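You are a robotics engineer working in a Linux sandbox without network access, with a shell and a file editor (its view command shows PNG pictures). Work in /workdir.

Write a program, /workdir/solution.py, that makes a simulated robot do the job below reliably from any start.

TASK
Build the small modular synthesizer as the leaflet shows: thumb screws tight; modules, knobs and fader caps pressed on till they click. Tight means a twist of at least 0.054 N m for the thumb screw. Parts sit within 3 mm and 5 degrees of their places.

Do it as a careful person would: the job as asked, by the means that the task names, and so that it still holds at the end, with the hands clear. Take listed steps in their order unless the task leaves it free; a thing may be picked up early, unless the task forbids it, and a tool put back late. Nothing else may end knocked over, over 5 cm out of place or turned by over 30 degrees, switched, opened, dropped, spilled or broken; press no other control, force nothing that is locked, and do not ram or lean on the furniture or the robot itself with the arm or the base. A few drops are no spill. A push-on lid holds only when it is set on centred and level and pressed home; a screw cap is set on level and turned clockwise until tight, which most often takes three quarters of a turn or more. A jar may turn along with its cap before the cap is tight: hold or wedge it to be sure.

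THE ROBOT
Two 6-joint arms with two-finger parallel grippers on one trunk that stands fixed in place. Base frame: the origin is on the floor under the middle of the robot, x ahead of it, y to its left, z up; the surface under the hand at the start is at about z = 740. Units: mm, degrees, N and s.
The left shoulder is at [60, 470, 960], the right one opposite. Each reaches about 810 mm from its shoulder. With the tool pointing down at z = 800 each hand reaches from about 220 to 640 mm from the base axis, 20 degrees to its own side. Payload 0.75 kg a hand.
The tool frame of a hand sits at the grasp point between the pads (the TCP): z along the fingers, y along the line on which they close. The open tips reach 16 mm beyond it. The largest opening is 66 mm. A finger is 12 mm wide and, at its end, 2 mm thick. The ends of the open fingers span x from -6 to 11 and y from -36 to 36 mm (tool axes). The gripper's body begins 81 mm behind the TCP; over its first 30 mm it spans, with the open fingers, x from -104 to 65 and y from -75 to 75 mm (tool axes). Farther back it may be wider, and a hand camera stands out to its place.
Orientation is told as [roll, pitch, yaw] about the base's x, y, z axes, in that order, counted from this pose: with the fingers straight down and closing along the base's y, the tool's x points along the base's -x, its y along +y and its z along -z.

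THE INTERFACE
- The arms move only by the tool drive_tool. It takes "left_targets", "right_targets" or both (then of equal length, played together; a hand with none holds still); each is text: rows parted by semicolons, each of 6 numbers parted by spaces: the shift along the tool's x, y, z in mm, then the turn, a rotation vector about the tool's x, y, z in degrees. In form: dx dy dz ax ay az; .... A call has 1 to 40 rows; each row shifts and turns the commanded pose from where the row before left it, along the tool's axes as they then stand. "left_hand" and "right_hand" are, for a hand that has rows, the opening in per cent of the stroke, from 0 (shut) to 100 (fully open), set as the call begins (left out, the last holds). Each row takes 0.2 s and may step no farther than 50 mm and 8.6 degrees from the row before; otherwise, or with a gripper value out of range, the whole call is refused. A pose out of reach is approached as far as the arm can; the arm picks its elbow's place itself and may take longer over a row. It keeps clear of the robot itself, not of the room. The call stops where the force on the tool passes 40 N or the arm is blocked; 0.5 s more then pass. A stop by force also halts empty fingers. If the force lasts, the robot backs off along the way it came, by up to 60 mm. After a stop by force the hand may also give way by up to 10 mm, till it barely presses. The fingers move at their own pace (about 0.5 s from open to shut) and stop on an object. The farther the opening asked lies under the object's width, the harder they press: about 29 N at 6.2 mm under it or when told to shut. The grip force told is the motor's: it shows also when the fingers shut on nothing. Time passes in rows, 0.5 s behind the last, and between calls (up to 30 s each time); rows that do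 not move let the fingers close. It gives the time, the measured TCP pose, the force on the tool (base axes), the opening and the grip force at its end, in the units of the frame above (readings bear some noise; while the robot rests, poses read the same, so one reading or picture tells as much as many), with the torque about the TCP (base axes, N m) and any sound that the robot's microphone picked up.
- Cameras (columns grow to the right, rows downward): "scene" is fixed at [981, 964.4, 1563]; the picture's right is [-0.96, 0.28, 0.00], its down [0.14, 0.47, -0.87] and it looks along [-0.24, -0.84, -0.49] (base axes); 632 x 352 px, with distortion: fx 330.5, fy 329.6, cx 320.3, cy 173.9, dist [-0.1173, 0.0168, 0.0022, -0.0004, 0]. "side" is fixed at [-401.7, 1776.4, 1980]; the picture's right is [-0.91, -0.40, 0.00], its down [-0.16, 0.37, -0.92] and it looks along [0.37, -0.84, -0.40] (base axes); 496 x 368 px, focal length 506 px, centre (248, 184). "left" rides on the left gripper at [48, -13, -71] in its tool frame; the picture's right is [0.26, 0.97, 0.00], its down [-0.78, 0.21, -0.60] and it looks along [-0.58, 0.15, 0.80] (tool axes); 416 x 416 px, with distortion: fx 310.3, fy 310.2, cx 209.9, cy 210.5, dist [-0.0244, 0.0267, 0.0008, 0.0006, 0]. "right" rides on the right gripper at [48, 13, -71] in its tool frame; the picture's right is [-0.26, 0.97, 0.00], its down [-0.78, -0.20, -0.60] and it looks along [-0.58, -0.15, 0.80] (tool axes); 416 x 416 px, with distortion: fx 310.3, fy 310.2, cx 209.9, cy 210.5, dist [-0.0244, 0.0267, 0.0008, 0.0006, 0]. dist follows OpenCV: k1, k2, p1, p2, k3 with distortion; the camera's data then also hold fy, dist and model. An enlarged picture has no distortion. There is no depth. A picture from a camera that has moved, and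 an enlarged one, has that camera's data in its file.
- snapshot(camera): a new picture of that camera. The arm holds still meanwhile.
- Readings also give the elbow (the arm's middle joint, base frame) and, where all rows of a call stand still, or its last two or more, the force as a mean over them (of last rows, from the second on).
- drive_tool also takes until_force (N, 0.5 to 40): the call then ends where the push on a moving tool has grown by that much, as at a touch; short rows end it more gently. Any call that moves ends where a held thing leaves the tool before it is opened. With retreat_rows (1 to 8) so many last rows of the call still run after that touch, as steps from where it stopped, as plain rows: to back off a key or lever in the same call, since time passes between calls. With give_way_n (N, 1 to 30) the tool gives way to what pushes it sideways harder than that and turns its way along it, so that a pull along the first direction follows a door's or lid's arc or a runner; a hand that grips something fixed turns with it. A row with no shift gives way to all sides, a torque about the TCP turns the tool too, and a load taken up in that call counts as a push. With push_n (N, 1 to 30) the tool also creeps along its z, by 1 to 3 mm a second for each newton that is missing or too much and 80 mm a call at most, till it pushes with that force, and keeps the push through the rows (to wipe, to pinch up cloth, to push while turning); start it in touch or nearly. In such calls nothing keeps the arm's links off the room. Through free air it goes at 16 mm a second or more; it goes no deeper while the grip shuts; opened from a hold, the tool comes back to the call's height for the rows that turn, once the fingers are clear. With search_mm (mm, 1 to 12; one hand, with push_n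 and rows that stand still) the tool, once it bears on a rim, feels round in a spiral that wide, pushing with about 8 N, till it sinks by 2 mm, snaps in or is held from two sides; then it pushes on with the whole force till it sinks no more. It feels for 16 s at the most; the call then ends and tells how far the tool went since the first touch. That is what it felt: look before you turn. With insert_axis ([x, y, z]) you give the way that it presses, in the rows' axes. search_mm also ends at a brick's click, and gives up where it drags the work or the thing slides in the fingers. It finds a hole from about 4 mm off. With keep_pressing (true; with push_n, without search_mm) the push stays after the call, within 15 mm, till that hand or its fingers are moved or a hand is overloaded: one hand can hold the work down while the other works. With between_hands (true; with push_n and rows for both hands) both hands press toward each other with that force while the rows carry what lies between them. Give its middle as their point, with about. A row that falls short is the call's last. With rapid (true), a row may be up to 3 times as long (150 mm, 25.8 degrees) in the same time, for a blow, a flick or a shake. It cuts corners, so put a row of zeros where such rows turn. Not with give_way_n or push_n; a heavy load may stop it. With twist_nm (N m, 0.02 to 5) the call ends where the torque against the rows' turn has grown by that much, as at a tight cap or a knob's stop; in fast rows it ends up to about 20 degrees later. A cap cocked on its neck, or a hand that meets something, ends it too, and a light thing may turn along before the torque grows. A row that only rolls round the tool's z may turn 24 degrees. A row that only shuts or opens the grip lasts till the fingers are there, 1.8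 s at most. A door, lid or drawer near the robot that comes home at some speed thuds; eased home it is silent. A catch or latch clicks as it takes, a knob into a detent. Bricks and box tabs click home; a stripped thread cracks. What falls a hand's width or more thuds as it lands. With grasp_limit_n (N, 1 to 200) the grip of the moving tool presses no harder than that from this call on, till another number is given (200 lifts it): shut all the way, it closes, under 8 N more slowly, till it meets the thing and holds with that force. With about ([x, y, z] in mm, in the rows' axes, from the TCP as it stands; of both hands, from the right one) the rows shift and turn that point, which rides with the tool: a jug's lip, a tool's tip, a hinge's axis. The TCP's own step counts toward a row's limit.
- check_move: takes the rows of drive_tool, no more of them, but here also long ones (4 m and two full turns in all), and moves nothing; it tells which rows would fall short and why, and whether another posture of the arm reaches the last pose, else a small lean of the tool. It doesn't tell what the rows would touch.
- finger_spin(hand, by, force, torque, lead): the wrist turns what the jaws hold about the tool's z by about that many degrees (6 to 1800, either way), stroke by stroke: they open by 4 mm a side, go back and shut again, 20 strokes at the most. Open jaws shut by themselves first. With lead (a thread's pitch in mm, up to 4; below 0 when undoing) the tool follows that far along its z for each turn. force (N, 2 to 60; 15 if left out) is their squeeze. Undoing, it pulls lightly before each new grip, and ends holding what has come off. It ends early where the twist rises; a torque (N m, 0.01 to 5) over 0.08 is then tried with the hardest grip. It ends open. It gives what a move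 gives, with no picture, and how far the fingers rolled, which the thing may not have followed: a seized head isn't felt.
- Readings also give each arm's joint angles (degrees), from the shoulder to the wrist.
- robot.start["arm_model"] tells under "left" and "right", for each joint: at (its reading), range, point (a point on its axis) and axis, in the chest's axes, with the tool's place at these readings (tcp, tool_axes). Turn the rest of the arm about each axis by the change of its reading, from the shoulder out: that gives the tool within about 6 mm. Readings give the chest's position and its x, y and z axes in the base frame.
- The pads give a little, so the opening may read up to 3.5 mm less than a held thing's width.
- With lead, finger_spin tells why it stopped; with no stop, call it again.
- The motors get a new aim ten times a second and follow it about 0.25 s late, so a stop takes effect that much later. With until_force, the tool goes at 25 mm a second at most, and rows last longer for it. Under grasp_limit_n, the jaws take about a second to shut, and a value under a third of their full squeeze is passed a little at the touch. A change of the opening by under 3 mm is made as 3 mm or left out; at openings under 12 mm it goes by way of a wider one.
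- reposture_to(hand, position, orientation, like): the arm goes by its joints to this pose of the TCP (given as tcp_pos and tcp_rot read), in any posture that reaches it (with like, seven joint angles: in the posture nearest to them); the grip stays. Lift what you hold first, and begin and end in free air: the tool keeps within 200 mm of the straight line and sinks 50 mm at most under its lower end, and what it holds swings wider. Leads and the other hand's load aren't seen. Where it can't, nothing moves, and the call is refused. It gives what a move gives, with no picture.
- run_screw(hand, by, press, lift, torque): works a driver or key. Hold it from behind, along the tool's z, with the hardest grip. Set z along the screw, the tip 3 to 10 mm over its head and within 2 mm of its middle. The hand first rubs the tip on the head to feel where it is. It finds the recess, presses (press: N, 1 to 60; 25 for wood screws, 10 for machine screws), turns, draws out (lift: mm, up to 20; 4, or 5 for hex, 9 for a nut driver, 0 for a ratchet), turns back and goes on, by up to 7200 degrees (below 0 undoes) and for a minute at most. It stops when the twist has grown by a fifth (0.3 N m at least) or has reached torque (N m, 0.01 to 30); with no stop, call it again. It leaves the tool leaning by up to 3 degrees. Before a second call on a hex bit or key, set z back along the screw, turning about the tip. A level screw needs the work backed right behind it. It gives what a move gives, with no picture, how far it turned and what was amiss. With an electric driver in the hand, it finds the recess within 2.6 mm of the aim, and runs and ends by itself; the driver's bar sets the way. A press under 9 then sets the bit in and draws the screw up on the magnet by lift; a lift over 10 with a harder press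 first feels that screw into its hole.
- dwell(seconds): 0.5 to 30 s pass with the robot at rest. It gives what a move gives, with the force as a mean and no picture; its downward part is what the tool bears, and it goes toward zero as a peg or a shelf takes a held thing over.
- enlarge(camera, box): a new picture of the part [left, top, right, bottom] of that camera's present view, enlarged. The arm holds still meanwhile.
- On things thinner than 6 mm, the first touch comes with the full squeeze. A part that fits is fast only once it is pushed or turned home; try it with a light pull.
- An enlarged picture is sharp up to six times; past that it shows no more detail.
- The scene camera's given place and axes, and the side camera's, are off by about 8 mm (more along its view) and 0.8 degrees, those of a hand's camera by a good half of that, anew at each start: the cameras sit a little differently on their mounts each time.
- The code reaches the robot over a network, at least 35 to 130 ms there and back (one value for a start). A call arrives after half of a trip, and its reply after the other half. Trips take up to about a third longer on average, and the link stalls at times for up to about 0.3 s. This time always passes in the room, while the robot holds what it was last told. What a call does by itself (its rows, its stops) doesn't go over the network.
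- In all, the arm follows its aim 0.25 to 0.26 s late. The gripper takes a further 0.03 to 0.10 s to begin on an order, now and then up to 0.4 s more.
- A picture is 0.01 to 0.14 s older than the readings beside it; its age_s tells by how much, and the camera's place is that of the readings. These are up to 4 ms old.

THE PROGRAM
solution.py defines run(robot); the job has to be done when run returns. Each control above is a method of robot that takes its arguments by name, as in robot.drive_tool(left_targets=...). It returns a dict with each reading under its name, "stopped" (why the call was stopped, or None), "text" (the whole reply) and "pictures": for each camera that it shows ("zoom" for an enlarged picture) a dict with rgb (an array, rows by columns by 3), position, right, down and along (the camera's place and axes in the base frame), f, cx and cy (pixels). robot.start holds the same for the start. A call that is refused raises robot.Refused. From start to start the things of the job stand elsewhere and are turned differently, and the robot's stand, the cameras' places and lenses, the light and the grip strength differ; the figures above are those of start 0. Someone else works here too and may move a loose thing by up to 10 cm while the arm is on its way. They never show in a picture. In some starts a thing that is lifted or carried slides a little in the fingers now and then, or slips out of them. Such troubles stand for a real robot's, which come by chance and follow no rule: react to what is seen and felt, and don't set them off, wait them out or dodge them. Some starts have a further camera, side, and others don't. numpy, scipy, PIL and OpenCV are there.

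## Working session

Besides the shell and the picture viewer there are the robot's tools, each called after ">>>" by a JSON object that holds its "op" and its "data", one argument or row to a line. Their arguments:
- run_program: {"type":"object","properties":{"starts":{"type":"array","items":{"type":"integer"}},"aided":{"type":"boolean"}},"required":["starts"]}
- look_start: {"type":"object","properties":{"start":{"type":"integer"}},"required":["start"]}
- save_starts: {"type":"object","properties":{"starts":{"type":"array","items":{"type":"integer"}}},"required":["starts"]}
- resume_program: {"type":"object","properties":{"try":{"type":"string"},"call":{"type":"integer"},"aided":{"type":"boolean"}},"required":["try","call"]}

Start 0 reads:
time: 0.0
left_tcp_pos: [336.3, 106.2, 1029.0]
left_tcp_rot: [0.7, 0.5, -0.3]
left_ft_force: [0.2, -0.3, -0.6]
left_moment: [0.06, 0.03, 0.03]
left_gripper_width: 66.0
left_grip_force: 0.1
left_joint angles: [52.7, 20.3, 0.0, 68.3, 0.0, 92.4, 52.4]
left_elbow: [157.0, 343.0, 1221.0]
right_tcp_pos: [367.7, -282.5, 1046.3]
right_tcp_rot: [-0.4, 0.7, 0.1]
right_ft_force: [-0.8, -0.3, -0.7]
right_moment: [0.01, -0.02, 0.04]
right_gripper_width: 66.0
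right_grip_force: 0.1
right_joint angles: [31.4, 0.7, 0.0, 91.8, 0.0, 88.3, 31.2]
right_elbow: [114.0, -437.0, 1258.9]
chest position: [0.1, -0.1, 959.9]
chest axes: [[1.0, -0.0004, 0.0], [0.0004, 1.0, 0.0], [0.0, 0.0, 1.0]]
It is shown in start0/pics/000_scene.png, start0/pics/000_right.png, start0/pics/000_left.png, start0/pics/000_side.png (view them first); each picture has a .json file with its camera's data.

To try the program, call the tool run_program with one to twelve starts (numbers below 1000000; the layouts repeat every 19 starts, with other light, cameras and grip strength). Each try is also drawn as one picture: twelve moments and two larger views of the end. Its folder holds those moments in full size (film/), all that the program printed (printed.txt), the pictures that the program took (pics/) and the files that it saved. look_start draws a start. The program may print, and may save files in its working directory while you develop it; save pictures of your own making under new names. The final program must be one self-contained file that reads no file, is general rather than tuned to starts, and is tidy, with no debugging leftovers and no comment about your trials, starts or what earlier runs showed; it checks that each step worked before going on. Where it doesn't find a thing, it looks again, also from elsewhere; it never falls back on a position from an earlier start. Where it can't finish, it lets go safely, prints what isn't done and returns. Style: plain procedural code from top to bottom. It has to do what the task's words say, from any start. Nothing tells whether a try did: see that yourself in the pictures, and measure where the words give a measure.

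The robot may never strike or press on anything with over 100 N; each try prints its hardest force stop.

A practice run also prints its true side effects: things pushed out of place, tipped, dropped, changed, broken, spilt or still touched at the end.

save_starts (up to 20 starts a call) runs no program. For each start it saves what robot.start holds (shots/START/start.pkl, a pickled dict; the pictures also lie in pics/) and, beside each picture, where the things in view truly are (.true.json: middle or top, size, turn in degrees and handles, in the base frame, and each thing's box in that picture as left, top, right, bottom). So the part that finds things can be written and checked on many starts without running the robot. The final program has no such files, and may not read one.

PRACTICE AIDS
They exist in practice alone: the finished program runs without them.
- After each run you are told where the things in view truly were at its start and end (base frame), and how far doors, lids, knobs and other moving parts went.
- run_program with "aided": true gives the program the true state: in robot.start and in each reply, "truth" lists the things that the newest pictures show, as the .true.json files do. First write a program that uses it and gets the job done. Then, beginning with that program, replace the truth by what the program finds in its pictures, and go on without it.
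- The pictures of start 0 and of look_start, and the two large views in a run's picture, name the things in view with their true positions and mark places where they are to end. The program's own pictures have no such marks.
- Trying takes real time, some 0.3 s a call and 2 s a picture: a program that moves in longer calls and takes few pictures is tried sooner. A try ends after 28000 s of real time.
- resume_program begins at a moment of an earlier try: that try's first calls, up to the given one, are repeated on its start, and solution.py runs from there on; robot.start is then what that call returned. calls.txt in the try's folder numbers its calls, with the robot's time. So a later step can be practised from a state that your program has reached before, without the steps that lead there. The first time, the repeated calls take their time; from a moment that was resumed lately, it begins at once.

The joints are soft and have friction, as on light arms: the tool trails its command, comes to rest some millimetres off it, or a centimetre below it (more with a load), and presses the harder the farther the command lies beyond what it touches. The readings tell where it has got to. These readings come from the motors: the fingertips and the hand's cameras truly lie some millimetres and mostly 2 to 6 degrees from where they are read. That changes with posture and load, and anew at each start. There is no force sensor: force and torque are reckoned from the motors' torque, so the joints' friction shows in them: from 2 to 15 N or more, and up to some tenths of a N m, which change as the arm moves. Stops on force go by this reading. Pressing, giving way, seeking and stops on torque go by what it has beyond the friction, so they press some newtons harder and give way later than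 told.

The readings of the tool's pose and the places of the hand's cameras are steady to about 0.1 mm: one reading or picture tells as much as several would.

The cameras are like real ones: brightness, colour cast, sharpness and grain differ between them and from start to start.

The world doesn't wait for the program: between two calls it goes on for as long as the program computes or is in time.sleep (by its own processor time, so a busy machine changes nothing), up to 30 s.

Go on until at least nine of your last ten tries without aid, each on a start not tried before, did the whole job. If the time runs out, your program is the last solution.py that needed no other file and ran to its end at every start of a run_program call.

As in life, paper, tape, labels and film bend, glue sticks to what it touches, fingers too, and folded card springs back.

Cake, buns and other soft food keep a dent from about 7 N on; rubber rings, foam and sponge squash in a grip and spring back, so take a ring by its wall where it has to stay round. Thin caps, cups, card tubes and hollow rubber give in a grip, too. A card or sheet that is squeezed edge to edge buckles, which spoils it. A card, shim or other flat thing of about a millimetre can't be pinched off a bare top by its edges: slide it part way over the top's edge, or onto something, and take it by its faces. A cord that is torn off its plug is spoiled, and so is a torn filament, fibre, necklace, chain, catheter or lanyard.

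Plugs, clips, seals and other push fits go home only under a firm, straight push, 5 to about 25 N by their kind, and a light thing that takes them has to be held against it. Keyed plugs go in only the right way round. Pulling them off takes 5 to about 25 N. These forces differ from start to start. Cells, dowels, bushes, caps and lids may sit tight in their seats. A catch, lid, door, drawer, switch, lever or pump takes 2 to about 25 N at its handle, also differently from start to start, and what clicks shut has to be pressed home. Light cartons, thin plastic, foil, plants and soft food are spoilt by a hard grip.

```bash
cd /workdir; ls -laR . | head -50; nproc; free -g; python3 -V; python3 -c "import cv2,scipy,numpy;print(cv2.__version__,scipy.__version__,numpy.__version__)"; for f in start0/pics/*.json; do echo $f; cat $f; echo; done
```

```text
.:
total 16
drwxr-xr-x  4 agent agent 4096 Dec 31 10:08 .
drwxr-xr-x 22 root  root  4096 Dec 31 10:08 ..
drwxr-xr-x  2 agent agent 4096 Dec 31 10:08 pics
drwxr-xr-x  3 agent agent 4096 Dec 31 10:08 start0

./pics:
total 8
drwxr-xr-x 2 agent agent 4096 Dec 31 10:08 .
drwxr-xr-x 4 agent agent 4096 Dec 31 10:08 ..

./start0:
total 12
drwxr-xr-x 3 agent agent 4096 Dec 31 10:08 .
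drwxr-xr-x 4 agent agent 4096 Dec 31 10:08 ..
drwxr-xr-x 2 agent agent 4096 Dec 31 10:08 pics

./start0/pics:
total 1132
drwxr-xr-x 2 agent agent   4096 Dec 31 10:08 .
drwxr-xr-x 3 agent agent   4096 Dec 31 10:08 ..
-rw-r--r-- 1 agent agent    273 Jan  1  1970 000_left.json
-rw-r--r-- 1 agent agent 234441 Jan  1  1970 000_left.png
-rw-r--r-- 1 agent agent    275 Jan  1  1970 000_right.json
-rw-r--r-- 1 agent agent 212621 Jan  1  1970 000_right.png
-rw-r--r-- 1 agent agent    274 Jan  1  1970 000_scene.json
-rw-r--r-- 1 agent agent 344777 Jan  1  1970 000_scene.png
-rw-r--r-- 1 agent agent    199 Jan  1  1970 000_side.json
-rw-r--r-- 1 agent agent 333496 Jan  1  1970 000_side.png
2
               total        used        free      shared  buff/cache   available
Mem:               3           0           3           0           0           3
Swap:              0           0           0
Python 3.13.15
4.12.0 1.16.1 2.3.5
start0/pics/000_left.json
{"position": [288.8, 92.9, 1100.4], "right": [-0.2512, 0.9678, 0.0139], "down": [0.7824, 0.1945, 0.5916], "along": [0.5698, 0.1596, -0.8061], "f": 310.3, "cx": 209.9, "cy": 210.5, "fy": 310.2, "dist": [-0.0244, 0.0267, 0.0008, 0.0006, 0], "model": "radial", "age_s": 0.035}
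start0/pics/000_right.json
{"position": [320.2, -269.4, 1116.9], "right": [0.2542, 0.9671, -0.0107], "down": [0.7831, -0.1993, 0.589], "along": [0.5676, -0.1581, -0.808], "f": 310.3, "cx": 209.9, "cy": 210.5, "fy": 310.2, "dist": [-0.0244, 0.0267, 0.0008, 0.0006, 0], "model": "radial", "age_s": 0.015}
start0/pics/000_scene.json
{"position": [981.0, 964.4, 1563.0], "right": [-0.9608, 0.2772, 0.0], "down": [0.1351, 0.4683, -0.8731], "along": [-0.242, -0.8389, -0.4875], "f": 330.5, "cx": 320.3, "cy": 173.9, "fy": 329.6, "dist": [-0.1173, 0.0168, 0.0022, -0.0004, 0], "model": "radial", "age_s": 0.037}
start0/pics/000_side.json
{"position": [-401.7, 1776.4, 1980.0], "right": [-0.9149, -0.4037, 0.0], "down": [-0.1618, 0.3667, -0.9162], "along": [0.3698, -0.8382, -0.4008], "f": 505.5, "cx": 248.0, "cy": 184.0, "age_s": 0.024}
```

View /workdir/start0/pics/000_scene.png

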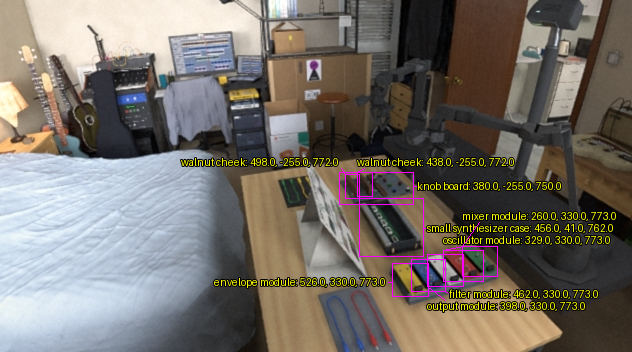

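View /workdir/start0/pics/000_left.png

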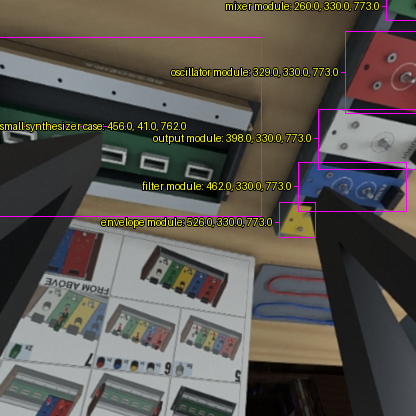

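View /workdir/start0/pics/000_right.png

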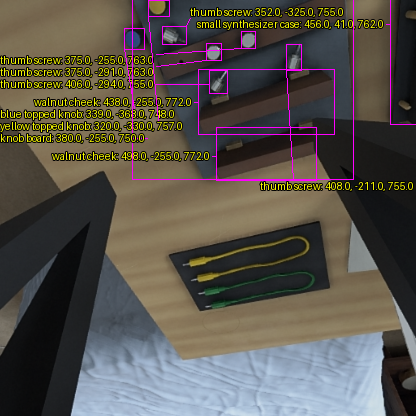

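View /workdir/start0/pics/000_side.png

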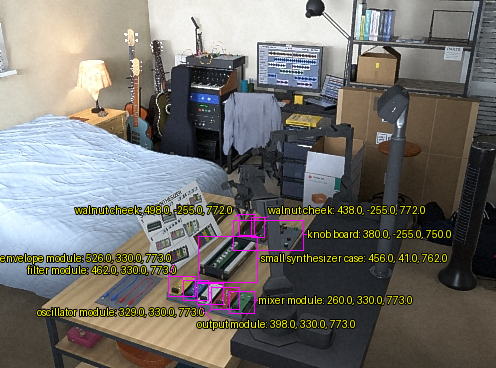

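>>> {"op": "save_starts", "data": {
  "starts": [0,1,2,3,4,5,6,7,8,9,10,11,12,13,14,15,16,17,18,19]
}}

```text
shots/0: start.pkl, pics/000_scene.true.json, pics/000_right.true.json, pics/000_left.true.json, pics/000_side.true.json
shots/1: start.pkl, pics/000_scene.true.json, pics/000_right.true.json, pics/000_left.true.json, pics/000_side.true.json
shots/2: start.pkl, pics/000_scene.true.json, pics/000_right.true.json, pics/000_left.true.json, pics/000_side.true.json
shots/3: start.pkl, pics/000_scene.true.json, pics/000_right.true.json, pics/000_left.true.json, pics/000_side.true.json
shots/4: start.pkl, pics/000_scene.true.json, pics/000_right.true.json, pics/000_left.true.json, pics/000_side.true.json
shots/5: start.pkl, pics/000_scene.true.json, pics/000_right.true.json, pics/000_left.true.json, pics/000_side.true.json
shots/6: start.pkl, pics/000_scene.true.json, pics/000_right.true.json, pics/000_left.true.json, pics/000_side.true.json
shots/7: start.pkl, pics/000_scene.true.json, pics/000_right.true.json, pics/000_left.true.json, pics/000_side.true.json
shots/8: start.pkl, pics/000_scene.true.json, pics/000_right.true.json, pics/000_left.true.json, pics/000_side.true.json
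shots/9: start.pkl, pics/000_scene.true.json, pics/000_right.true.json, pics/000_left.true.json, pics/000_side.true.json
shots/10: start.pkl, pics/000_scene.true.json, pics/000_right.true.json, pics/000_left.true.json, pics/000_side.true.json
shots/11: start.pkl, pics/000_scene.true.json, pics/000_right.true.json, pics/000_left.true.json, pics/000_side.true.json
shots/12: start.pkl, pics/000_scene.true.json, pics/000_right.true.json, pics/000_left.true.json, pics/000_side.true.json
shots/13: start.pkl, pics/000_scene.true.json, pics/000_right.true.json, pics/000_left.true.json, pics/000_side.true.json
shots/14: start.pkl, pics/000_scene.true.json, pics/000_right.true.json, pics/000_left.true.json, pics/000_side.true.json
shots/15: start.pkl, pics/000_scene.true.json, pics/000_right.true.json, pics/000_left.true.json, pics/000_side.true.json
shots/16: start.pkl, pics/000_scene.true.json, pics/000_right.true.json, pics/000_left.true.json, pics/000_side.true.json
shots/17: start.pkl, pics/000_scene.true.json, pics/000_right.true.json, pics/000_left.true.json, pics/000_side.true.json
shots/18: start.pkl, pics/000_scene.true.json, pics/000_right.true.json, pics/000_left.true.json, pics/000_side.true.json
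shots/19: start.pkl, pics/000_scene.true.json, pics/000_right.true.json, pics/000_left.true.json, pics/000_side.true.json
```

```bash
cd /workdir; ls -R shots/0; cat shots/0/pics/000_scene.true.json; echo; cat shots/0/pics/000_right.true.json; echo; python3 -c "
import pickle
s=pickle.load(open('shots/0/start.pkl','rb'))
for k,v in s.items():
    if k=='pictures':
        for c,p in v.items():
            print(c,{a:(b.shape if a=='rgb' else b) for a,b in p.items()})
    else: print(k,':',v)
"
```

```text
shots/0:
pics
start.pkl

shots/0/pics:
000_left.json
000_left.png
000_left.true.json
000_right.json
000_right.png
000_right.true.json
000_scene.json
000_scene.png
000_scene.true.json
000_side.json
000_side.png
000_side.true.json
{"time_s": 0.0, "things": [{"name": "small synthesizer case", "centre": [456.0, 41.0, 762.0], "size": [298.0, 140.0, 44.0], "yaw": -92.0, "tilt": 0, "foot_top_z": [740.0, 784.0], "box": [359, 198, 423, 256]}, {"name": "walnut cheek", "centre": [438.0, -255.0, 772.0], "size": [16.0, 140.0, 46.0], "yaw": 0.0, "tilt": 0, "foot_top_z": [749.0, 795.0], "box": [357, 172, 372, 196]}, {"name": "walnut cheek", "centre": [498.0, -255.0, 772.0], "size": [16.0, 140.0, 46.0], "yaw": 0.0, "tilt": 0, "foot_top_z": [749.0, 795.0], "box": [345, 174, 359, 198]}, {"name": "oscillator module", "centre": [329.0, 330.0, 773.0], "size": [60.0, 128.0, 42.0], "yaw": 0.0, "tilt": 0, "foot_top_z": [752.0, 794.0], "box": [443, 250, 483, 281]}, {"name": "filter module", "centre": [462.0, 330.0, 773.0], "size": [46.0, 128.0, 42.0], "yaw": 0.0, "tilt": 0, "foot_top_z": [752.0, 794.0], "box": [411, 259, 445, 291]}, {"name": "envelope module", "centre": [526.0, 330.0, 773.0], "size": [50.0, 128.0, 42.0], "yaw": 0.0, "tilt": 0, "foot_top_z": [752.0, 794.0], "box": [392, 263, 428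, 296]}, {"name": "mixer module", "centre": [260.0, 330.0, 773.0], "size": [46.0, 128.0, 42.0], "yaw": 0.0, "tilt": 0, "foot_top_z": [752.0, 794.0], "box": [462, 246, 497, 276]}, {"name": "output module", "centre": [398.0, 330.0, 773.0], "size": [50.0, 128.0, 42.0], "yaw": 0.0, "tilt": 0, "foot_top_z": [752.0, 794.0], "box": [427, 254, 463, 286]}, {"name": "thumb screw", "centre": [408.0, -211.0, 755.0], "size": [14.0, 14.0, 24.0], "yaw": 62.0, "tilt": 90, "foot_top_z": [746.0, 765.0]}, {"name": "thumb screw", "centre": [352.0, -325.0, 755.0], "size": [14.0, 14.0, 24.0], "yaw": 138.0, "tilt": 90, "foot_top_z": [746.0, 765.0]}, {"name": "thumb screw", "centre": [375.0, -255.0, 763.0], "size": [14.0, 14.0, 24.0], "yaw": -90.0, "tilt": 0, "foot_top_z": [751.0, 775.0]}, {"name": "thumb screw", "centre": [375.0, -291.0, 763.0], "size": [14.0, 14.0, 24.0], "yaw": -90.0, "tilt": 0, "foot_top_z": [751.0, 775.0]}, {"name": "thumb screw", "centre": [406.0, -294.0, 755.0], "size": [14.0, 14.0, 24.0], "yaw": 37.0, "tilt": 90, "foot_top_z": [746.0, 765.0]}, {"name": "blue topped knob", "centre": [339.0, -368.0, 748.0], "size": [18.0, 18.0, 16.0], "yaw": 80.0, "tilt": 0, "foot_top_z": [740.0, 756.0]}, {"name": "yellow topped knob", "centre": [320.0, -330.0, 757.0], "size": [18.0, 18.0, 16.0], "yaw": -90.0, "tilt": 0, "foot_top_z": [749.0, 765.0]}, {"name": "knob board", "centre": [380.0, -255.0, 750.0], "size": [200.0, 290.0, 21.0], "yaw": -90.0, "tilt": 0, "foot_top_z": [740.0, 761.0], "box": [339, 172, 413, 204]}]}
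{"time_s": 0.0, "things": [{"name": "small synthesizer case", "centre": [456.0, 41.0, 762.0], "size": [298.0, 140.0, 44.0], "yaw": -92.0, "tilt": 0, "foot_top_z": [740.0, 784.0], "box": [390, -2, 423, 124]}, {"name": "walnut cheek", "centre": [438.0, -255.0, 772.0], "size": [16.0, 140.0, 46.0], "yaw": 0.0, "tilt": 0, "foot_top_z": [749.0, 795.0], "box": [198, 69, 334, 134]}, {"name": "walnut cheek", "centre": [498.0, -255.0, 772.0], "size": [16.0, 140.0, 46.0], "yaw": 0.0, "tilt": 0, "foot_top_z": [749.0, 795.0], "box": [216, 127, 316, 180]}, {"name": "oscillator module", "centre": [329.0, 330.0, 773.0], "size": [60.0, 128.0, 42.0], "yaw": 0.0, "tilt": 0, "foot_top_z": [752.0, 794.0]}, {"name": "filter module", "centre": [462.0, 330.0, 773.0], "size": [46.0, 128.0, 42.0], "yaw": 0.0, "tilt": 0, "foot_top_z": [752.0, 794.0]}, {"name": "envelope module", "centre": [526.0, 330.0, 773.0], "size": [50.0, 128.0, 42.0], "yaw": 0.0, "tilt": 0, "foot_top_z": [752.0, 794.0]}, {"name": "mixer module", "centre": [260.0, 330.0, 773.0], "size": [46.0, 128.0, 42.0], "yaw": 0.0, "tilt": 0, "foot_top_z": [752.0, 794.0]}, {"name": "output module", "centre": [398.0, 330.0, 773.0], "size": [50.0, 128.0, 42.0], "yaw": 0.0, "tilt": 0, "foot_top_z": [752.0, 794.0]}, {"name": "thumb screw", "centre": [408.0, -211.0, 755.0], "size": [14.0, 14.0, 24.0], "yaw": 62.0, "tilt": 90, "foot_top_z": [746.0, 765.0], "box": [286, 44, 301, 70]}, {"name": "thumb screw", "centre": [352.0, -325.0, 755.0], "size": [14.0, 14.0, 24.0], "yaw": 138.0, "tilt": 90, "foot_top_z": [746.0, 765.0], "box": [162, 26, 186, 44]}, {"name": "thumb screw", "centre": [375.0, -255.0, 763.0], "size": [14.0, 14.0, 24.0], "yaw": -90.0, "tilt": 0, "foot_top_z": [751.0, 775.0], "box": [241, 31, 255, 48]}, {"name": "thumb screw", "centre":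 [375.0, -291.0, 763.0], "size": [14.0, 14.0, 24.0], "yaw": -90.0, "tilt": 0, "foot_top_z": [751.0, 775.0], "box": [206, 43, 221, 60]}, {"name": "thumb screw", "centre": [406.0, -294.0, 755.0], "size": [14.0, 14.0, 24.0], "yaw": 37.0, "tilt": 90, "foot_top_z": [746.0, 765.0], "box": [209, 70, 227, 93]}, {"name": "blue topped knob", "centre": [339.0, -368.0, 748.0], "size": [18.0, 18.0, 16.0], "yaw": 80.0, "tilt": 0, "foot_top_z": [740.0, 756.0], "box": [124, 28, 144, 49]}, {"name": "yellow topped knob", "centre": [320.0, -330.0, 757.0], "size": [18.0, 18.0, 16.0], "yaw": -90.0, "tilt": 0, "foot_top_z": [749.0, 765.0], "box": [148, 0, 169, 16]}, {"name": "knob board", "centre": [380.0, -255.0, 750.0], "size": [200.0, 290.0, 21.0], "yaw": -90.0, "tilt": 0, "foot_top_z": [740.0, 761.0], "box": [132, -1, 353, 179]}]}
stopped : None
text : time: 0.0
left_tcp_pos: [336.3, 106.2, 1029.0]
left_tcp_rot: [0.7, 0.5, -0.3]
left_ft_force: [0.2, -0.3, -0.6]
left_moment: [0.06, 0.03, 0.03]
left_gripper_width: 66.0
left_grip_force: 0.1
left_joint angles: [52.7, 20.3, 0.0, 68.3, 0.0, 92.4, 52.4]
left_elbow: [157.0, 343.0, 1221.0]
right_tcp_pos: [367.7, -282.5, 1046.3]
right_tcp_rot: [-0.4, 0.7, 0.1]
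right_ft_force: [-0.8, -0.3, -0.7]
right_moment: [0.01, -0.02, 0.04]
right_gripper_width: 66.0
right_grip_force: 0.1
right_joint angles: [31.4, 0.7, 0.0, 91.8, 0.0, 88.3, 31.2]
right_elbow: [114.0, -437.0, 1258.9]
chest position: [0.1, -0.1, 959.9]
chest axes: [[1.0, -0.0004, 0.0], [0.0004, 1.0, 0.0], [0.0, 0.0, 1.0]]
time : 0.0
left_tcp_pos : [336.3, 106.2, 1029.0]
left_tcp_rot : [0.7, 0.5, -0.3]
left_ft_force : [0.2, -0.3, -0.6]
left_moment : [0.06, 0.03, 0.03]
left_gripper_width : 66.0
left_grip_force : 0.1
left_joint angles : [52.7, 20.3, 0.0, 68.3, 0.0, 92.4, 52.4]
left_elbow : [157.0, 343.0, 1221.0]
right_tcp_pos : [367.7, -282.5, 1046.3]
right_tcp_rot : [-0.4, 0.7, 0.1]
right_ft_force : [-0.8, -0.3, -0.7]
right_moment : [0.01, -0.02, 0.04]
right_gripper_width : 66.0
right_grip_force : 0.1
right_joint angles : [31.4, 0.7, 0.0, 91.8, 0.0, 88.3, 31.2]
right_elbow : [114.0, -437.0, 1258.9]
chest position : [0.1, -0.1, 959.9]
chest axes : [[1.0, -0.0004, 0.0], [0.0004, 1.0, 0.0], [0.0, 0.0, 1.0]]
scene {'position': array([ 981. ,  964.4, 1563. ]), 'right': array([-0.9608,  0.2772,  0.    ]), 'down': array([ 0.1351,  0.4683, -0.8731]), 'along': array([-0.242 , -0.8389, -0.4875]), 'f': 330.5, 'cx': 320.3, 'cy': 173.9, 'fy': 329.6, 'dist': array([-0.1173,  0.0168,  0.0022, -0.0004,  0.    ]), 'model': 'radial', 'age_s': 0.037, 'rgb': (352, 632, 3)}
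right {'position': array([ 320.2, -269.4, 1116.9]), 'right': array([ 0.2542,  0.9671, -0.0107]), 'down': array([ 0.7831, -0.1993,  0.589 ]), 'along': array([ 0.5676, -0.1581, -0.808 ]), 'f': 310.3, 'cx': 209.9, 'cy': 210.5, 'fy': 310.2, 'dist': array([-0.0244,  0.0267,  0.0008,  0.0006,  0.    ]), 'model': 'radial', 'age_s': 0.015, 'rgb': (416, 416, 3)}
left {'position': array([ 288.8,   92.9, 1100.4]), 'right': array([-0.2512,  0.9678,  0.0139]), 'down': array([0.7824, 0.1945, 0.5916]), 'along': array([ 0.5698,  0.1596, -0.8061]), 'f': 310.3, 'cx': 209.9, 'cy': 210.5, 'fy': 310.2, 'dist': array([-0.0244,  0.0267,  0.0008,  0.0006,  0.    ]), 'model': 'radial', 'age_s': 0.035, 'rgb': (416, 416, 3)}
side {'position': array([-401.7, 1776.4, 1980. ]), 'right': array([-0.9149, -0.4037,  0.    ]), 'down': array([-0.1618,  0.3667, -0.9162]), 'along': array([ 0.3698, -0.8382, -0.4008]), 'f': 505.5, 'cx': 248.0, 'cy': 184.0, 'age_s': 0.024, 'rgb': (368, 496, 3)}
arm_model : {'left': {'at': [52.74, 20.27, 0.01, 68.26, 0.04, 92.36, 52.44], 'range': [[-175.0, 175.0], [-104.0, 70.0], [0.0, 0.0], [2.0, 178.0], [-175.0, 175.0], [-105.0, 126.0], [-175.0, 175.0]], 'point': [[60.0, 470.0, -48.1], [60.0, 470.0, 0.0], [60.0, 470.0, 0.0], [156.7, 342.8, 260.8], [277.8, 183.7, 265.9], [338.3, 104.1, 268.5], [337.3, 105.4, 163.8]], 'axis': [[0.0, 0.0, -1.0], [0.7959, 0.6054, 0.0], [0.0, 0.0, 0.0], [0.7959, 0.6054, 0.0], [-0.6052, 0.7956, -0.0256], [0.7959, 0.6054, -0.0006], [0.0099, -0.012, 0.9999]], 'slides': [False, False, False, False, False, False, False], 'tcp': [336.4, 106.5, 68.8], 'tool_axes': [[-0.9999, 0.0043, 0.0092], [0.0045, 0.9999, 0.012], [-0.0091, 0.012, -0.9999]]}, 'right': {'at': [31.37, 0.74, 0.0, 91.75, -0.01, 88.33, 31.2], 'range': [[-175.0, 175.0], [-104.0, 70.0], [0.0,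 0.0], [2.0, 178.0], [-175.0, 175.0], [-105.0, 126.0], [-175.0, 175.0]], 'point': [[60.0, -470.0, -48.0], [60.0, -470.0, 0.0], [60.0, -470.0, 0.0], [114.2, -437.0, 299.2], [284.8, -332.9, 290.5], [370.1, -280.9, 286.1], [368.8, -281.7, 181.4]], 'axis': [[0.0, 0.0, 1.0], [-0.5206, 0.8538, 0.0], [0.0, 0.0, 0.0], [-0.5206, 0.8538, 0.0], [0.853, 0.5201, -0.0436], [-0.5206, 0.8538, -0.0003], [-0.0122, -0.0078, -0.9999]], 'slides': [False, False, False, False, False, False, False], 'tcp': [367.7, -282.5, 86.4], 'tool_axes': [[-0.9999, -0.0023, 0.0115], [-0.0024, 1.0, -0.0077], [-0.0114, -0.0078, -0.9999]]}}
```

```bash
cd /workdir; cat > lsthings.py <<'E'
import json,glob,sys,pickle
for s in map(int,sys.argv[1:]):
    print('---',s)
    st=pickle.load(open(f'shots/{s}/start.pkl','rb'))
    print(list(st['pictures']),st['left_tcp_pos'],st['right_tcp_pos'],st['chest position'],st['pictures']['scene']['position'],st['pictures']['scene']['rgb'].shape,st['pictures']['left']['rgb'].shape,st['pictures']['left']['f'])
    seen=set()
    for f in glob.glob(f'shots/{s}/pics/*.true.json'):
        for t in json.load(open(f))['things']:
            k=(t['name'],tuple(t['centre']))
            if k in seen: continue
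            seen.add(k)
            print('  ',t['name'],t['centre'],t['size'],t['yaw'],t['tilt'],{a:b for a,b in t.items() if a not in('name','centre','size','yaw','tilt','box','foot_top_z')} or '')
E
python3 lsthings.py 1 2 3 4 5 19
```

```text
--- 1
['scene', 'right', 'left', 'side'] [281.5, 62.9, 1056.4] [313.4, -161.7, 1042.3] [-0.1, -0.1, 959.9] [ 791.4  616.  2183.8] (352, 632, 3) (416, 416, 3) 310.3
   small synthesizer case [474.0, 35.0, 762.0] [298.0, 140.0, 44.0] -78.0 0 
   walnut cheek [538.0, -255.0, 772.0] [16.0, 140.0, 46.0] 0.0 0 
   walnut cheek [694.0, -315.0, 763.0] [16.0, 140.0, 46.0] -9.0 0 
   oscillator module [429.0, 310.0, 773.0] [60.0, 128.0, 42.0] 0.0 0 
   filter module [562.0, 310.0, 773.0] [46.0, 128.0, 42.0] 0.0 0 
   envelope module [626.0, 310.0, 773.0] [50.0, 128.0, 42.0] 0.0 0 
   mixer module [360.0, 310.0, 773.0] [46.0, 128.0, 42.0] 0.0 0 
   output module [498.0, 310.0, 773.0] [50.0, 128.0, 42.0] 0.0 0 
   thumb screw [511.0, -299.0, 756.0] [14.0, 14.0, 24.0] 99.0 90 
   thumb screw [475.0, -219.0, 763.0] [14.0, 14.0, 24.0] -90.0 0 
   thumb screw [475.0, -255.0, 763.0] [14.0, 14.0, 24.0] -90.0 0 
   thumb screw [475.0, -291.0, 763.0] [14.0, 14.0, 24.0] -90.0 0 
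   thumb screw [509.0, -200.0, 756.0] [14.0, 14.0, 24.0] -77.0 90 
   red topped knob [365.0, -230.0, 757.0] [18.0, 18.0, 16.0] -90.0 0 
   red topped knob [443.0, -271.0, 757.0] [18.0, 18.0, 16.0] -56.0 0 
   blue topped knob [589.0, -368.0, 748.0] [18.0, 18.0, 16.0] 15.0 0 
--- 2
['scene', 'right', 'left', 'side'] [273.8, 92.4, 1073.4] [453.4, -321.1, 985.7] [-0.1, -0.0, 960.1] [ 793.5  920.6 1553.8] (352, 632, 3) (416, 416, 3) 310.3
   small synthesizer case [520.0, 35.0, 762.0] [298.0, 140.0, 44.0] -74.0 0 
   walnut cheek [538.0, -255.0, 772.0] [16.0, 140.0, 46.0] 0.0 0 
   walnut cheek [680.0, -264.0, 768.0] [16.0, 140.0, 46.0] 104.0 4 
   oscillator module [429.0, 328.0, 773.0] [60.0, 128.0, 42.0] 1.0 0 
   filter module [562.0, 331.0, 773.0] [46.0, 128.0, 42.0] 1.0 0 
   envelope module [625.0, 332.0, 773.0] [50.0, 128.0, 42.0] 1.0 0 
   mixer module [360.0, 326.0, 773.0] [46.0, 128.0, 42.0] 1.0 0 
   output module [498.0, 329.0, 773.0] [50.0, 128.0, 42.0] 1.0 0 
   thumb screw [505.0, -213.0, 755.0] [14.0, 14.0, 24.0] -9.0 90 
   thumb screw [475.0, -219.0, 763.0] [14.0, 14.0, 24.0] -90.0 0 
   thumb screw [504.0, -249.0, 755.0] [14.0, 14.0, 24.0] 54.0 90 
   thumb screw [475.0, -291.0, 763.0] [14.0, 14.0, 24.0] -90.0 0 
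   thumb screw [503.0, -337.0, 755.0] [14.0, 14.0, 24.0] 42.0 90 
   red topped knob [430.0, -284.0, 757.0] [18.0, 18.0, 16.0] 42.0 0 
   blue topped knob [571.0, -256.0, 757.0] [18.0, 18.0, 16.0] -166.0 0 
   blue topped knob [441.0, -194.0, 757.0] [18.0, 18.0, 16.0] -36.0 0 
--- 3
['scene', 'right', 'left', 'side'] [349.3, 33.4, 961.3] [355.2, -299.1, 1029.5] [0.1, 0.0, 959.9] [-1.2390e+02 -9.0000e-01  1.4933e+03] (352, 632, 3) (416, 416, 3) 310.3
   small synthesizer case [426.0, -7.0, 762.0] [298.0, 140.0, 44.0] -100.0 0 
   walnut cheek [488.0, -305.0, 772.0] [16.0, 140.0, 46.0] 0.0 0 
   walnut cheek [631.0, -373.0, 763.0] [16.0, 140.0, 46.0] -26.0 0 
   oscillator module [377.0, 292.0, 773.0] [60.0, 128.0, 42.0] 7.0 0 
   filter module [509.0, 308.0, 773.0] [46.0, 128.0, 42.0] 7.0 0 
   envelope module [629.0, 380.0, 761.0] [50.0, 128.0, 42.0] -11.0 0 
   mixer module [309.0, 283.0, 773.0] [46.0, 128.0, 42.0] 7.0 0 
   output module [446.0, 300.0, 773.0] [50.0, 128.0, 42.0] 7.0 0 
   thumb screw [457.0, -239.0, 756.0] [14.0, 14.0, 24.0] 158.0 90 
   thumb screw [425.0, -269.0, 763.0] [14.0, 14.0, 24.0] -90.0 0 
   thumb screw [452.0, -315.0, 756.0] [14.0, 14.0, 24.0] 55.0 90 
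   thumb screw [457.0, -366.0, 756.0] [14.0, 14.0, 24.0] 74.0 90 
   thumb screw [403.0, -328.0, 756.0] [14.0, 14.0, 24.0] 87.0 90 
   red topped knob [565.0, -418.0, 748.0] [18.0, 18.0, 16.0] 101.0 0 
   red topped knob [370.0, -330.0, 757.0] [18.0, 18.0, 16.0] -90.0 0 
   blue topped knob [315.0, -380.0, 757.0] [18.0, 18.0, 16.0] -90.0 0 
--- 4
['scene', 'right', 'left', 'side'] [351.7, 13.5, 961.1] [336.1, -328.2, 1053.8] [-0.1, 0.1, 959.9] [ 567.   865.5 1287.7] (352, 632, 3) (416, 416, 3) 310.3
   small synthesizer case [446.0, -76.0, 762.0] [298.0, 140.0, 44.0] -93.0 0 
   walnut cheek [438.0, -355.0, 772.0] [16.0, 140.0, 46.0] 0.0 0 
   walnut cheek [568.0, -396.0, 763.0] [16.0, 140.0, 46.0] -149.0 0 
   oscillator module [334.0, 240.0, 773.0] [60.0, 128.0, 42.0] 8.0 0 
   filter module [466.0, 258.0, 773.0] [46.0, 128.0, 42.0] 8.0 0 
   envelope module [530.0, 267.0, 773.0] [50.0, 128.0, 42.0] 8.0 0 
   mixer module [266.0, 230.0, 773.0] [46.0, 128.0, 42.0] 8.0 0 
   output module [403.0, 249.0, 773.0] [50.0, 128.0, 42.0] 8.0 0 
   thumb screw [375.0, -283.0, 763.0] [14.0, 14.0, 24.0] -90.0 0 
   thumb screw [375.0, -319.0, 763.0] [14.0, 14.0, 24.0] -90.0 0 
   thumb screw [375.0, -355.0, 763.0] [14.0, 14.0, 24.0] -90.0 0 
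   thumb screw [375.0, -391.0, 763.0] [14.0, 14.0, 24.0] -90.0 0 
   thumb screw [375.0, -427.0, 763.0] [14.0, 14.0, 24.0] -90.0 0 
   red topped knob [330.0, -384.0, 757.0] [18.0, 18.0, 16.0] 152.0 0 
   blue topped knob [320.0, -280.0, 757.0] [18.0, 18.0, 16.0] -90.0 0 
   yellow topped knob [320.0, -430.0, 757.0] [18.0, 18.0, 16.0] -90.0 0 
--- 5
['scene', 'right', 'left', 'side'] [279.5, 74.0, 1083.2] [310.0, -169.5, 1091.9] [0.0, 0.0, 960.0] [1947.6  650.8 2032.5] (352, 632, 3) (416, 416, 3) 310.3
   small synthesizer case [451.0, 83.0, 762.0] [298.0, 140.0, 44.0] -80.0 0 
   walnut cheek [488.0, -205.0, 772.0] [16.0, 140.0, 46.0] 0.0 0 
   walnut cheek [630.0, -243.0, 763.0] [16.0, 140.0, 46.0] -20.0 0 
   oscillator module [385.0, 350.0, 773.0] [60.0, 128.0, 42.0] 1.0 0 
   filter module [518.0, 353.0, 773.0] [46.0, 128.0, 42.0] 1.0 0 
   envelope module [642.0, 443.0, 759.0] [50.0, 128.0, 42.0] 179.0 8 
   mixer module [316.0, 348.0, 773.0] [46.0, 128.0, 42.0] 1.0 0 
   output module [454.0, 351.0, 773.0] [50.0, 128.0, 42.0] 1.0 0 
   thumb screw [425.0, -133.0, 763.0] [14.0, 14.0, 24.0] -90.0 0 
   thumb screw [425.0, -169.0, 763.0] [14.0, 14.0, 24.0] -90.0 0 
   thumb screw [425.0, -205.0, 763.0] [14.0, 14.0, 24.0] -90.0 0 
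   thumb screw [425.0, -241.0, 763.0] [14.0, 14.0, 24.0] -90.0 0 
   thumb screw [425.0, -277.0, 763.0] [14.0, 14.0, 24.0] -90.0 0 
   red topped knob [315.0, -180.0, 757.0] [18.0, 18.0, 16.0] -90.0 0 
   red topped knob [370.0, -230.0, 757.0] [18.0, 18.0, 16.0] -90.0 0 
   blue topped knob [548.0, -318.0, 748.0] [18.0, 18.0, 16.0] -4.0 0 
--- 19
['scene', 'right', 'left', 'side'] [349.3, 44.0, 1006.2] [365.6, -201.5, 1032.2] [0.1, 0.1, 960.0] [ 179.  1173.  1430.7] (352, 632, 3) (416, 416, 3) 310.3
   small synthesizer case [456.0, 41.0, 762.0] [298.0, 140.0, 44.0] -92.0 0 
   walnut cheek [438.0, -255.0, 772.0] [16.0, 140.0, 46.0] 0.0 0 
   walnut cheek [498.0, -255.0, 772.0] [16.0, 140.0, 46.0] 0.0 0 
   oscillator module [329.0, 330.0, 773.0] [60.0, 128.0, 42.0] 0.0 0 
   filter module [462.0, 330.0, 773.0] [46.0, 128.0, 42.0] 0.0 0 
   envelope module [526.0, 330.0, 773.0] [50.0, 128.0, 42.0] 0.0 0 
   mixer module [260.0, 330.0, 773.0] [46.0, 128.0, 42.0] 0.0 0 
   output module [398.0, 330.0, 773.0] [50.0, 128.0, 42.0] 0.0 0 
   thumb screw [408.0, -211.0, 755.0] [14.0, 14.0, 24.0] 62.0 90 
   thumb screw [352.0, -325.0, 755.0] [14.0, 14.0, 24.0] 138.0 90 
   thumb screw [375.0, -255.0, 763.0] [14.0, 14.0, 24.0] -90.0 0 
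   thumb screw [375.0, -291.0, 763.0] [14.0, 14.0, 24.0] -90.0 0 
   thumb screw [406.0, -294.0, 755.0] [14.0, 14.0, 24.0] 37.0 90 
   red topped knob [265.0, -230.0, 757.0] [18.0, 18.0, 16.0] -90.0 0 
   red topped knob [320.0, -280.0, 757.0] [18.0, 18.0, 16.0] -90.0 0 
   blue topped knob [339.0, -368.0, 748.0] [18.0, 18.0, 16.0] 80.0 0 
```

```bash
cd /workdir; mkdir -p v; python3 -c "
from PIL import Image
for cam,n in (('scene',(632,352)),):
  for k in range(2):
    W=Image.new('RGB',(632*3,352*4))
    for i in range(10):
        im=Image.open(f'shots/{k*10+i}/pics/000_{cam}.png'); print(im.size)
        W.paste(im.resize(n),((i%3)*632,(i//3)*352))
    W.save(f'v/scenes{k}.png')
"
```

```text
(632, 352)
(632, 352)
(632, 352)
(632, 352)
(632, 352)
(632, 352)
(632, 352)
(632, 352)
(632, 352)
(632, 352)
(632, 352)
(632, 352)
(632, 352)
(632, 352)
(632, 352)
(632, 352)
(632, 352)
(632, 352)
(632, 352)
(632, 352)
```

View /workdir/v/scenes0.png

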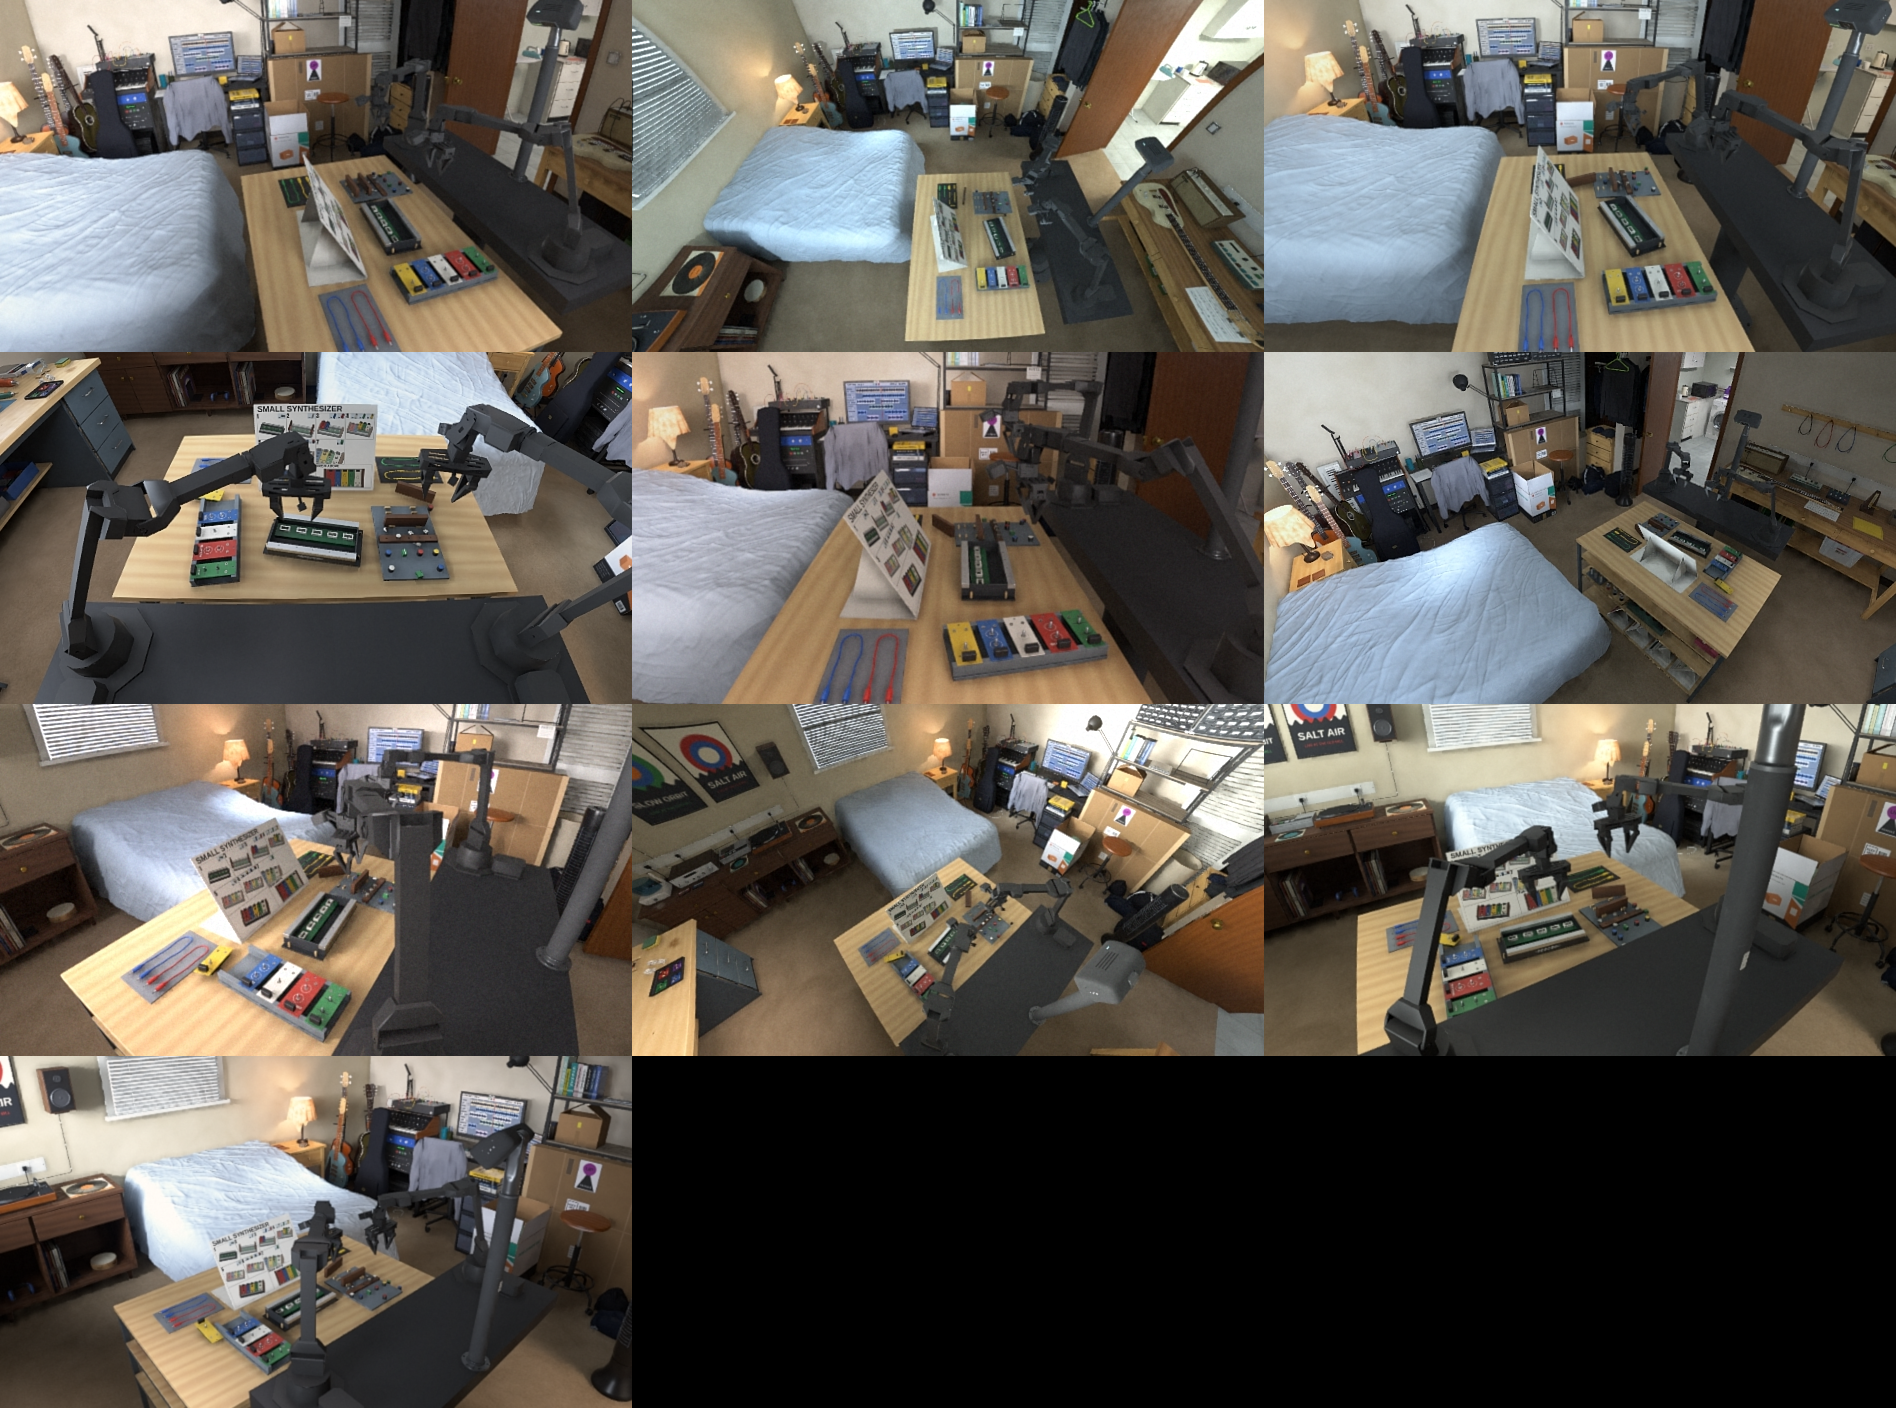

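>>> {"op": "look_start", "data": {
  "start": 3
}}

```text
time: 0.0
left_tcp_pos: [349.3, 33.4, 961.3]
left_tcp_rot: [0.8, 0.7, -0.4]
left_ft_force: [0.1, -0.5, 0.5]
left_moment: [-0.01, -0.01, -0.02]
left_gripper_width: 66.1
left_grip_force: 0.1
left_joint angles: [56.4, 36.8, 0.0, 54.0, 0.2, 90.3, 56.0]
left_elbow: [186.1, 280.8, 1164.9]
right_tcp_pos: [355.2, -299.1, 1029.5]
right_tcp_rot: [-0.5, 0.6, 0.1]
right_ft_force: [0.3, -0.5, 0.2]
right_moment: [0.01, -0.01, 0.0]
right_gripper_width: 66.1
right_grip_force: 0.1
right_joint angles: [30.1, -2.6, 0.0, 98.9, -0.1, 84.5, 30.0]
right_elbow: [100.2, -447.0, 1261.8]
chest position: [0.1, 0.0, 959.9]
chest axes: [[1.0, -0.0004, 0.0], [0.0004, 1.0, 0.0], [0.0, 0.0, 1.0]]
head pan, tilt: [-0.6, 50.5]
pictures: runs/002_start3/pics/000_scene.png, runs/002_start3/pics/000_right.png, runs/002_start3/pics/000_left.png, runs/002_start3/pics/000_side.png
```

```bash
cd /workdir; mkdir -p dev; cat > dev/base0.py <<'E'
import numpy as np, cv2, pickle, time
from scipy.spatial.transform import Rotation as Rot
R0=np.diag([-1.,1,-1])
def rpy(r,p,y): return Rot.from_euler('xyz',[r,p,y],degrees=True).as_matrix()@R0
S={}
def init(robot):
    S['robot']=robot; S['last']=robot.start
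    S['cmd']={h:(np.array(robot.start[h+'_tcp_pos'],float),rpy(*robot.start[h+'_tcp_rot'])) for h in('left','right')}
def meas(h): return np.array(S['last'][h+'_tcp_pos'],float),rpy(*S['last'][h+'_tcp_rot'])
def rows_to(h,p,R,step=40,ang=8,nmin=1):
    p0,Ra=S['cmd'][h]
    rv=Rot.from_matrix(Ra.T@R).as_rotvec(degrees=True)
    n=int(max(nmin,np.ceil(np.linalg.norm(p-p0)/step),np.ceil(np.linalg.norm(rv)/ang)))
    rows=[];Rc=Ra
    for i in range(n):
        rows.append(np.r_[Rc.T@(p-p0)/n,rv/n]); Rc=Rc@Rot.from_rotvec(rv/n,degrees=True).as_matrix()
    return rows
def fmt(rows): return '; '.join(' '.join('%.3f'%v for v in r) for r in rows)
def go(h,p,R=None,grip=None,step=40,ang=8,still=0,nmin=1,**kw):
    p=np.array(p,float); R=S['cmd'][h][1] if R is None else R
    rows=rows_to(h,p,R,step,ang,nmin)+[np.zeros(6)]*still
    a={h+'_targets':fmt(rows)}
    if grip is not None: a[h+'_hand']=grip
    r=S['robot'].drive_tool(**a,**kw); S['last']=r; S['cmd'][h]=(p,R)
    mp,mR=meas(h)
    print('t=%.1f'%r['time'],h,'cmd',p.round(1),'err',(mp-p).round(1),'rot',Rot.from_matrix(mR@R.T).as_rotvec(degrees=True).round(1),'F',r[h+'_ft_force'],'M',r[h+'_moment'],'w',r[h+'_gripper_width'],r[h+'_grip_force'],'stop',r['stopped'],list(r['pictures']))
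    return r
E
cat dev/base0.py > solution.py; cat >> solution.py <<'E'
def run(robot):
    init(robot)
    import os; print(os.getcwd(), os.listdir('.'), dir(robot))
    r=go('left',[450,40,1000],rpy(0,-30,-10))
    print(r['text']); print([k for k in r])
    r=robot.snapshot(camera='left'); print(r['text']); print([k for k in r])
    for t in r.get('truth',[]): print(t)
    for b in ([0,0,208,208],[208,0,416,208],[0,208,208,416],[208,208,416,416],[104,104,312,312]):
        r=robot.enlarge(camera='left',box=b)
    print(r['text']); print({k:(v.shape if k=='rgb' else v) for k,v in r['pictures']['zoom'].items()})
    r=go('left',[430,40,950],rpy(0,25,0))
    r=robot.snapshot(camera='left')
    r=robot.enlarge(camera='left',box=[0,0,416,416])
    r=go('left',[380,300,950],rpy(0,25,0))
    r=robot.snapshot(camera='left')
    r=robot.enlarge(camera='left',box=[0,0,416,416])
    r=go('right',[380,-255,950],rpy(0,25,0))
    r=robot.snapshot(camera='right')
    r=robot.enlarge(camera='right',box=[0,0,416,416])
    for t in r.get('truth',[]): print(t)
E
```

```text
(no output)
```

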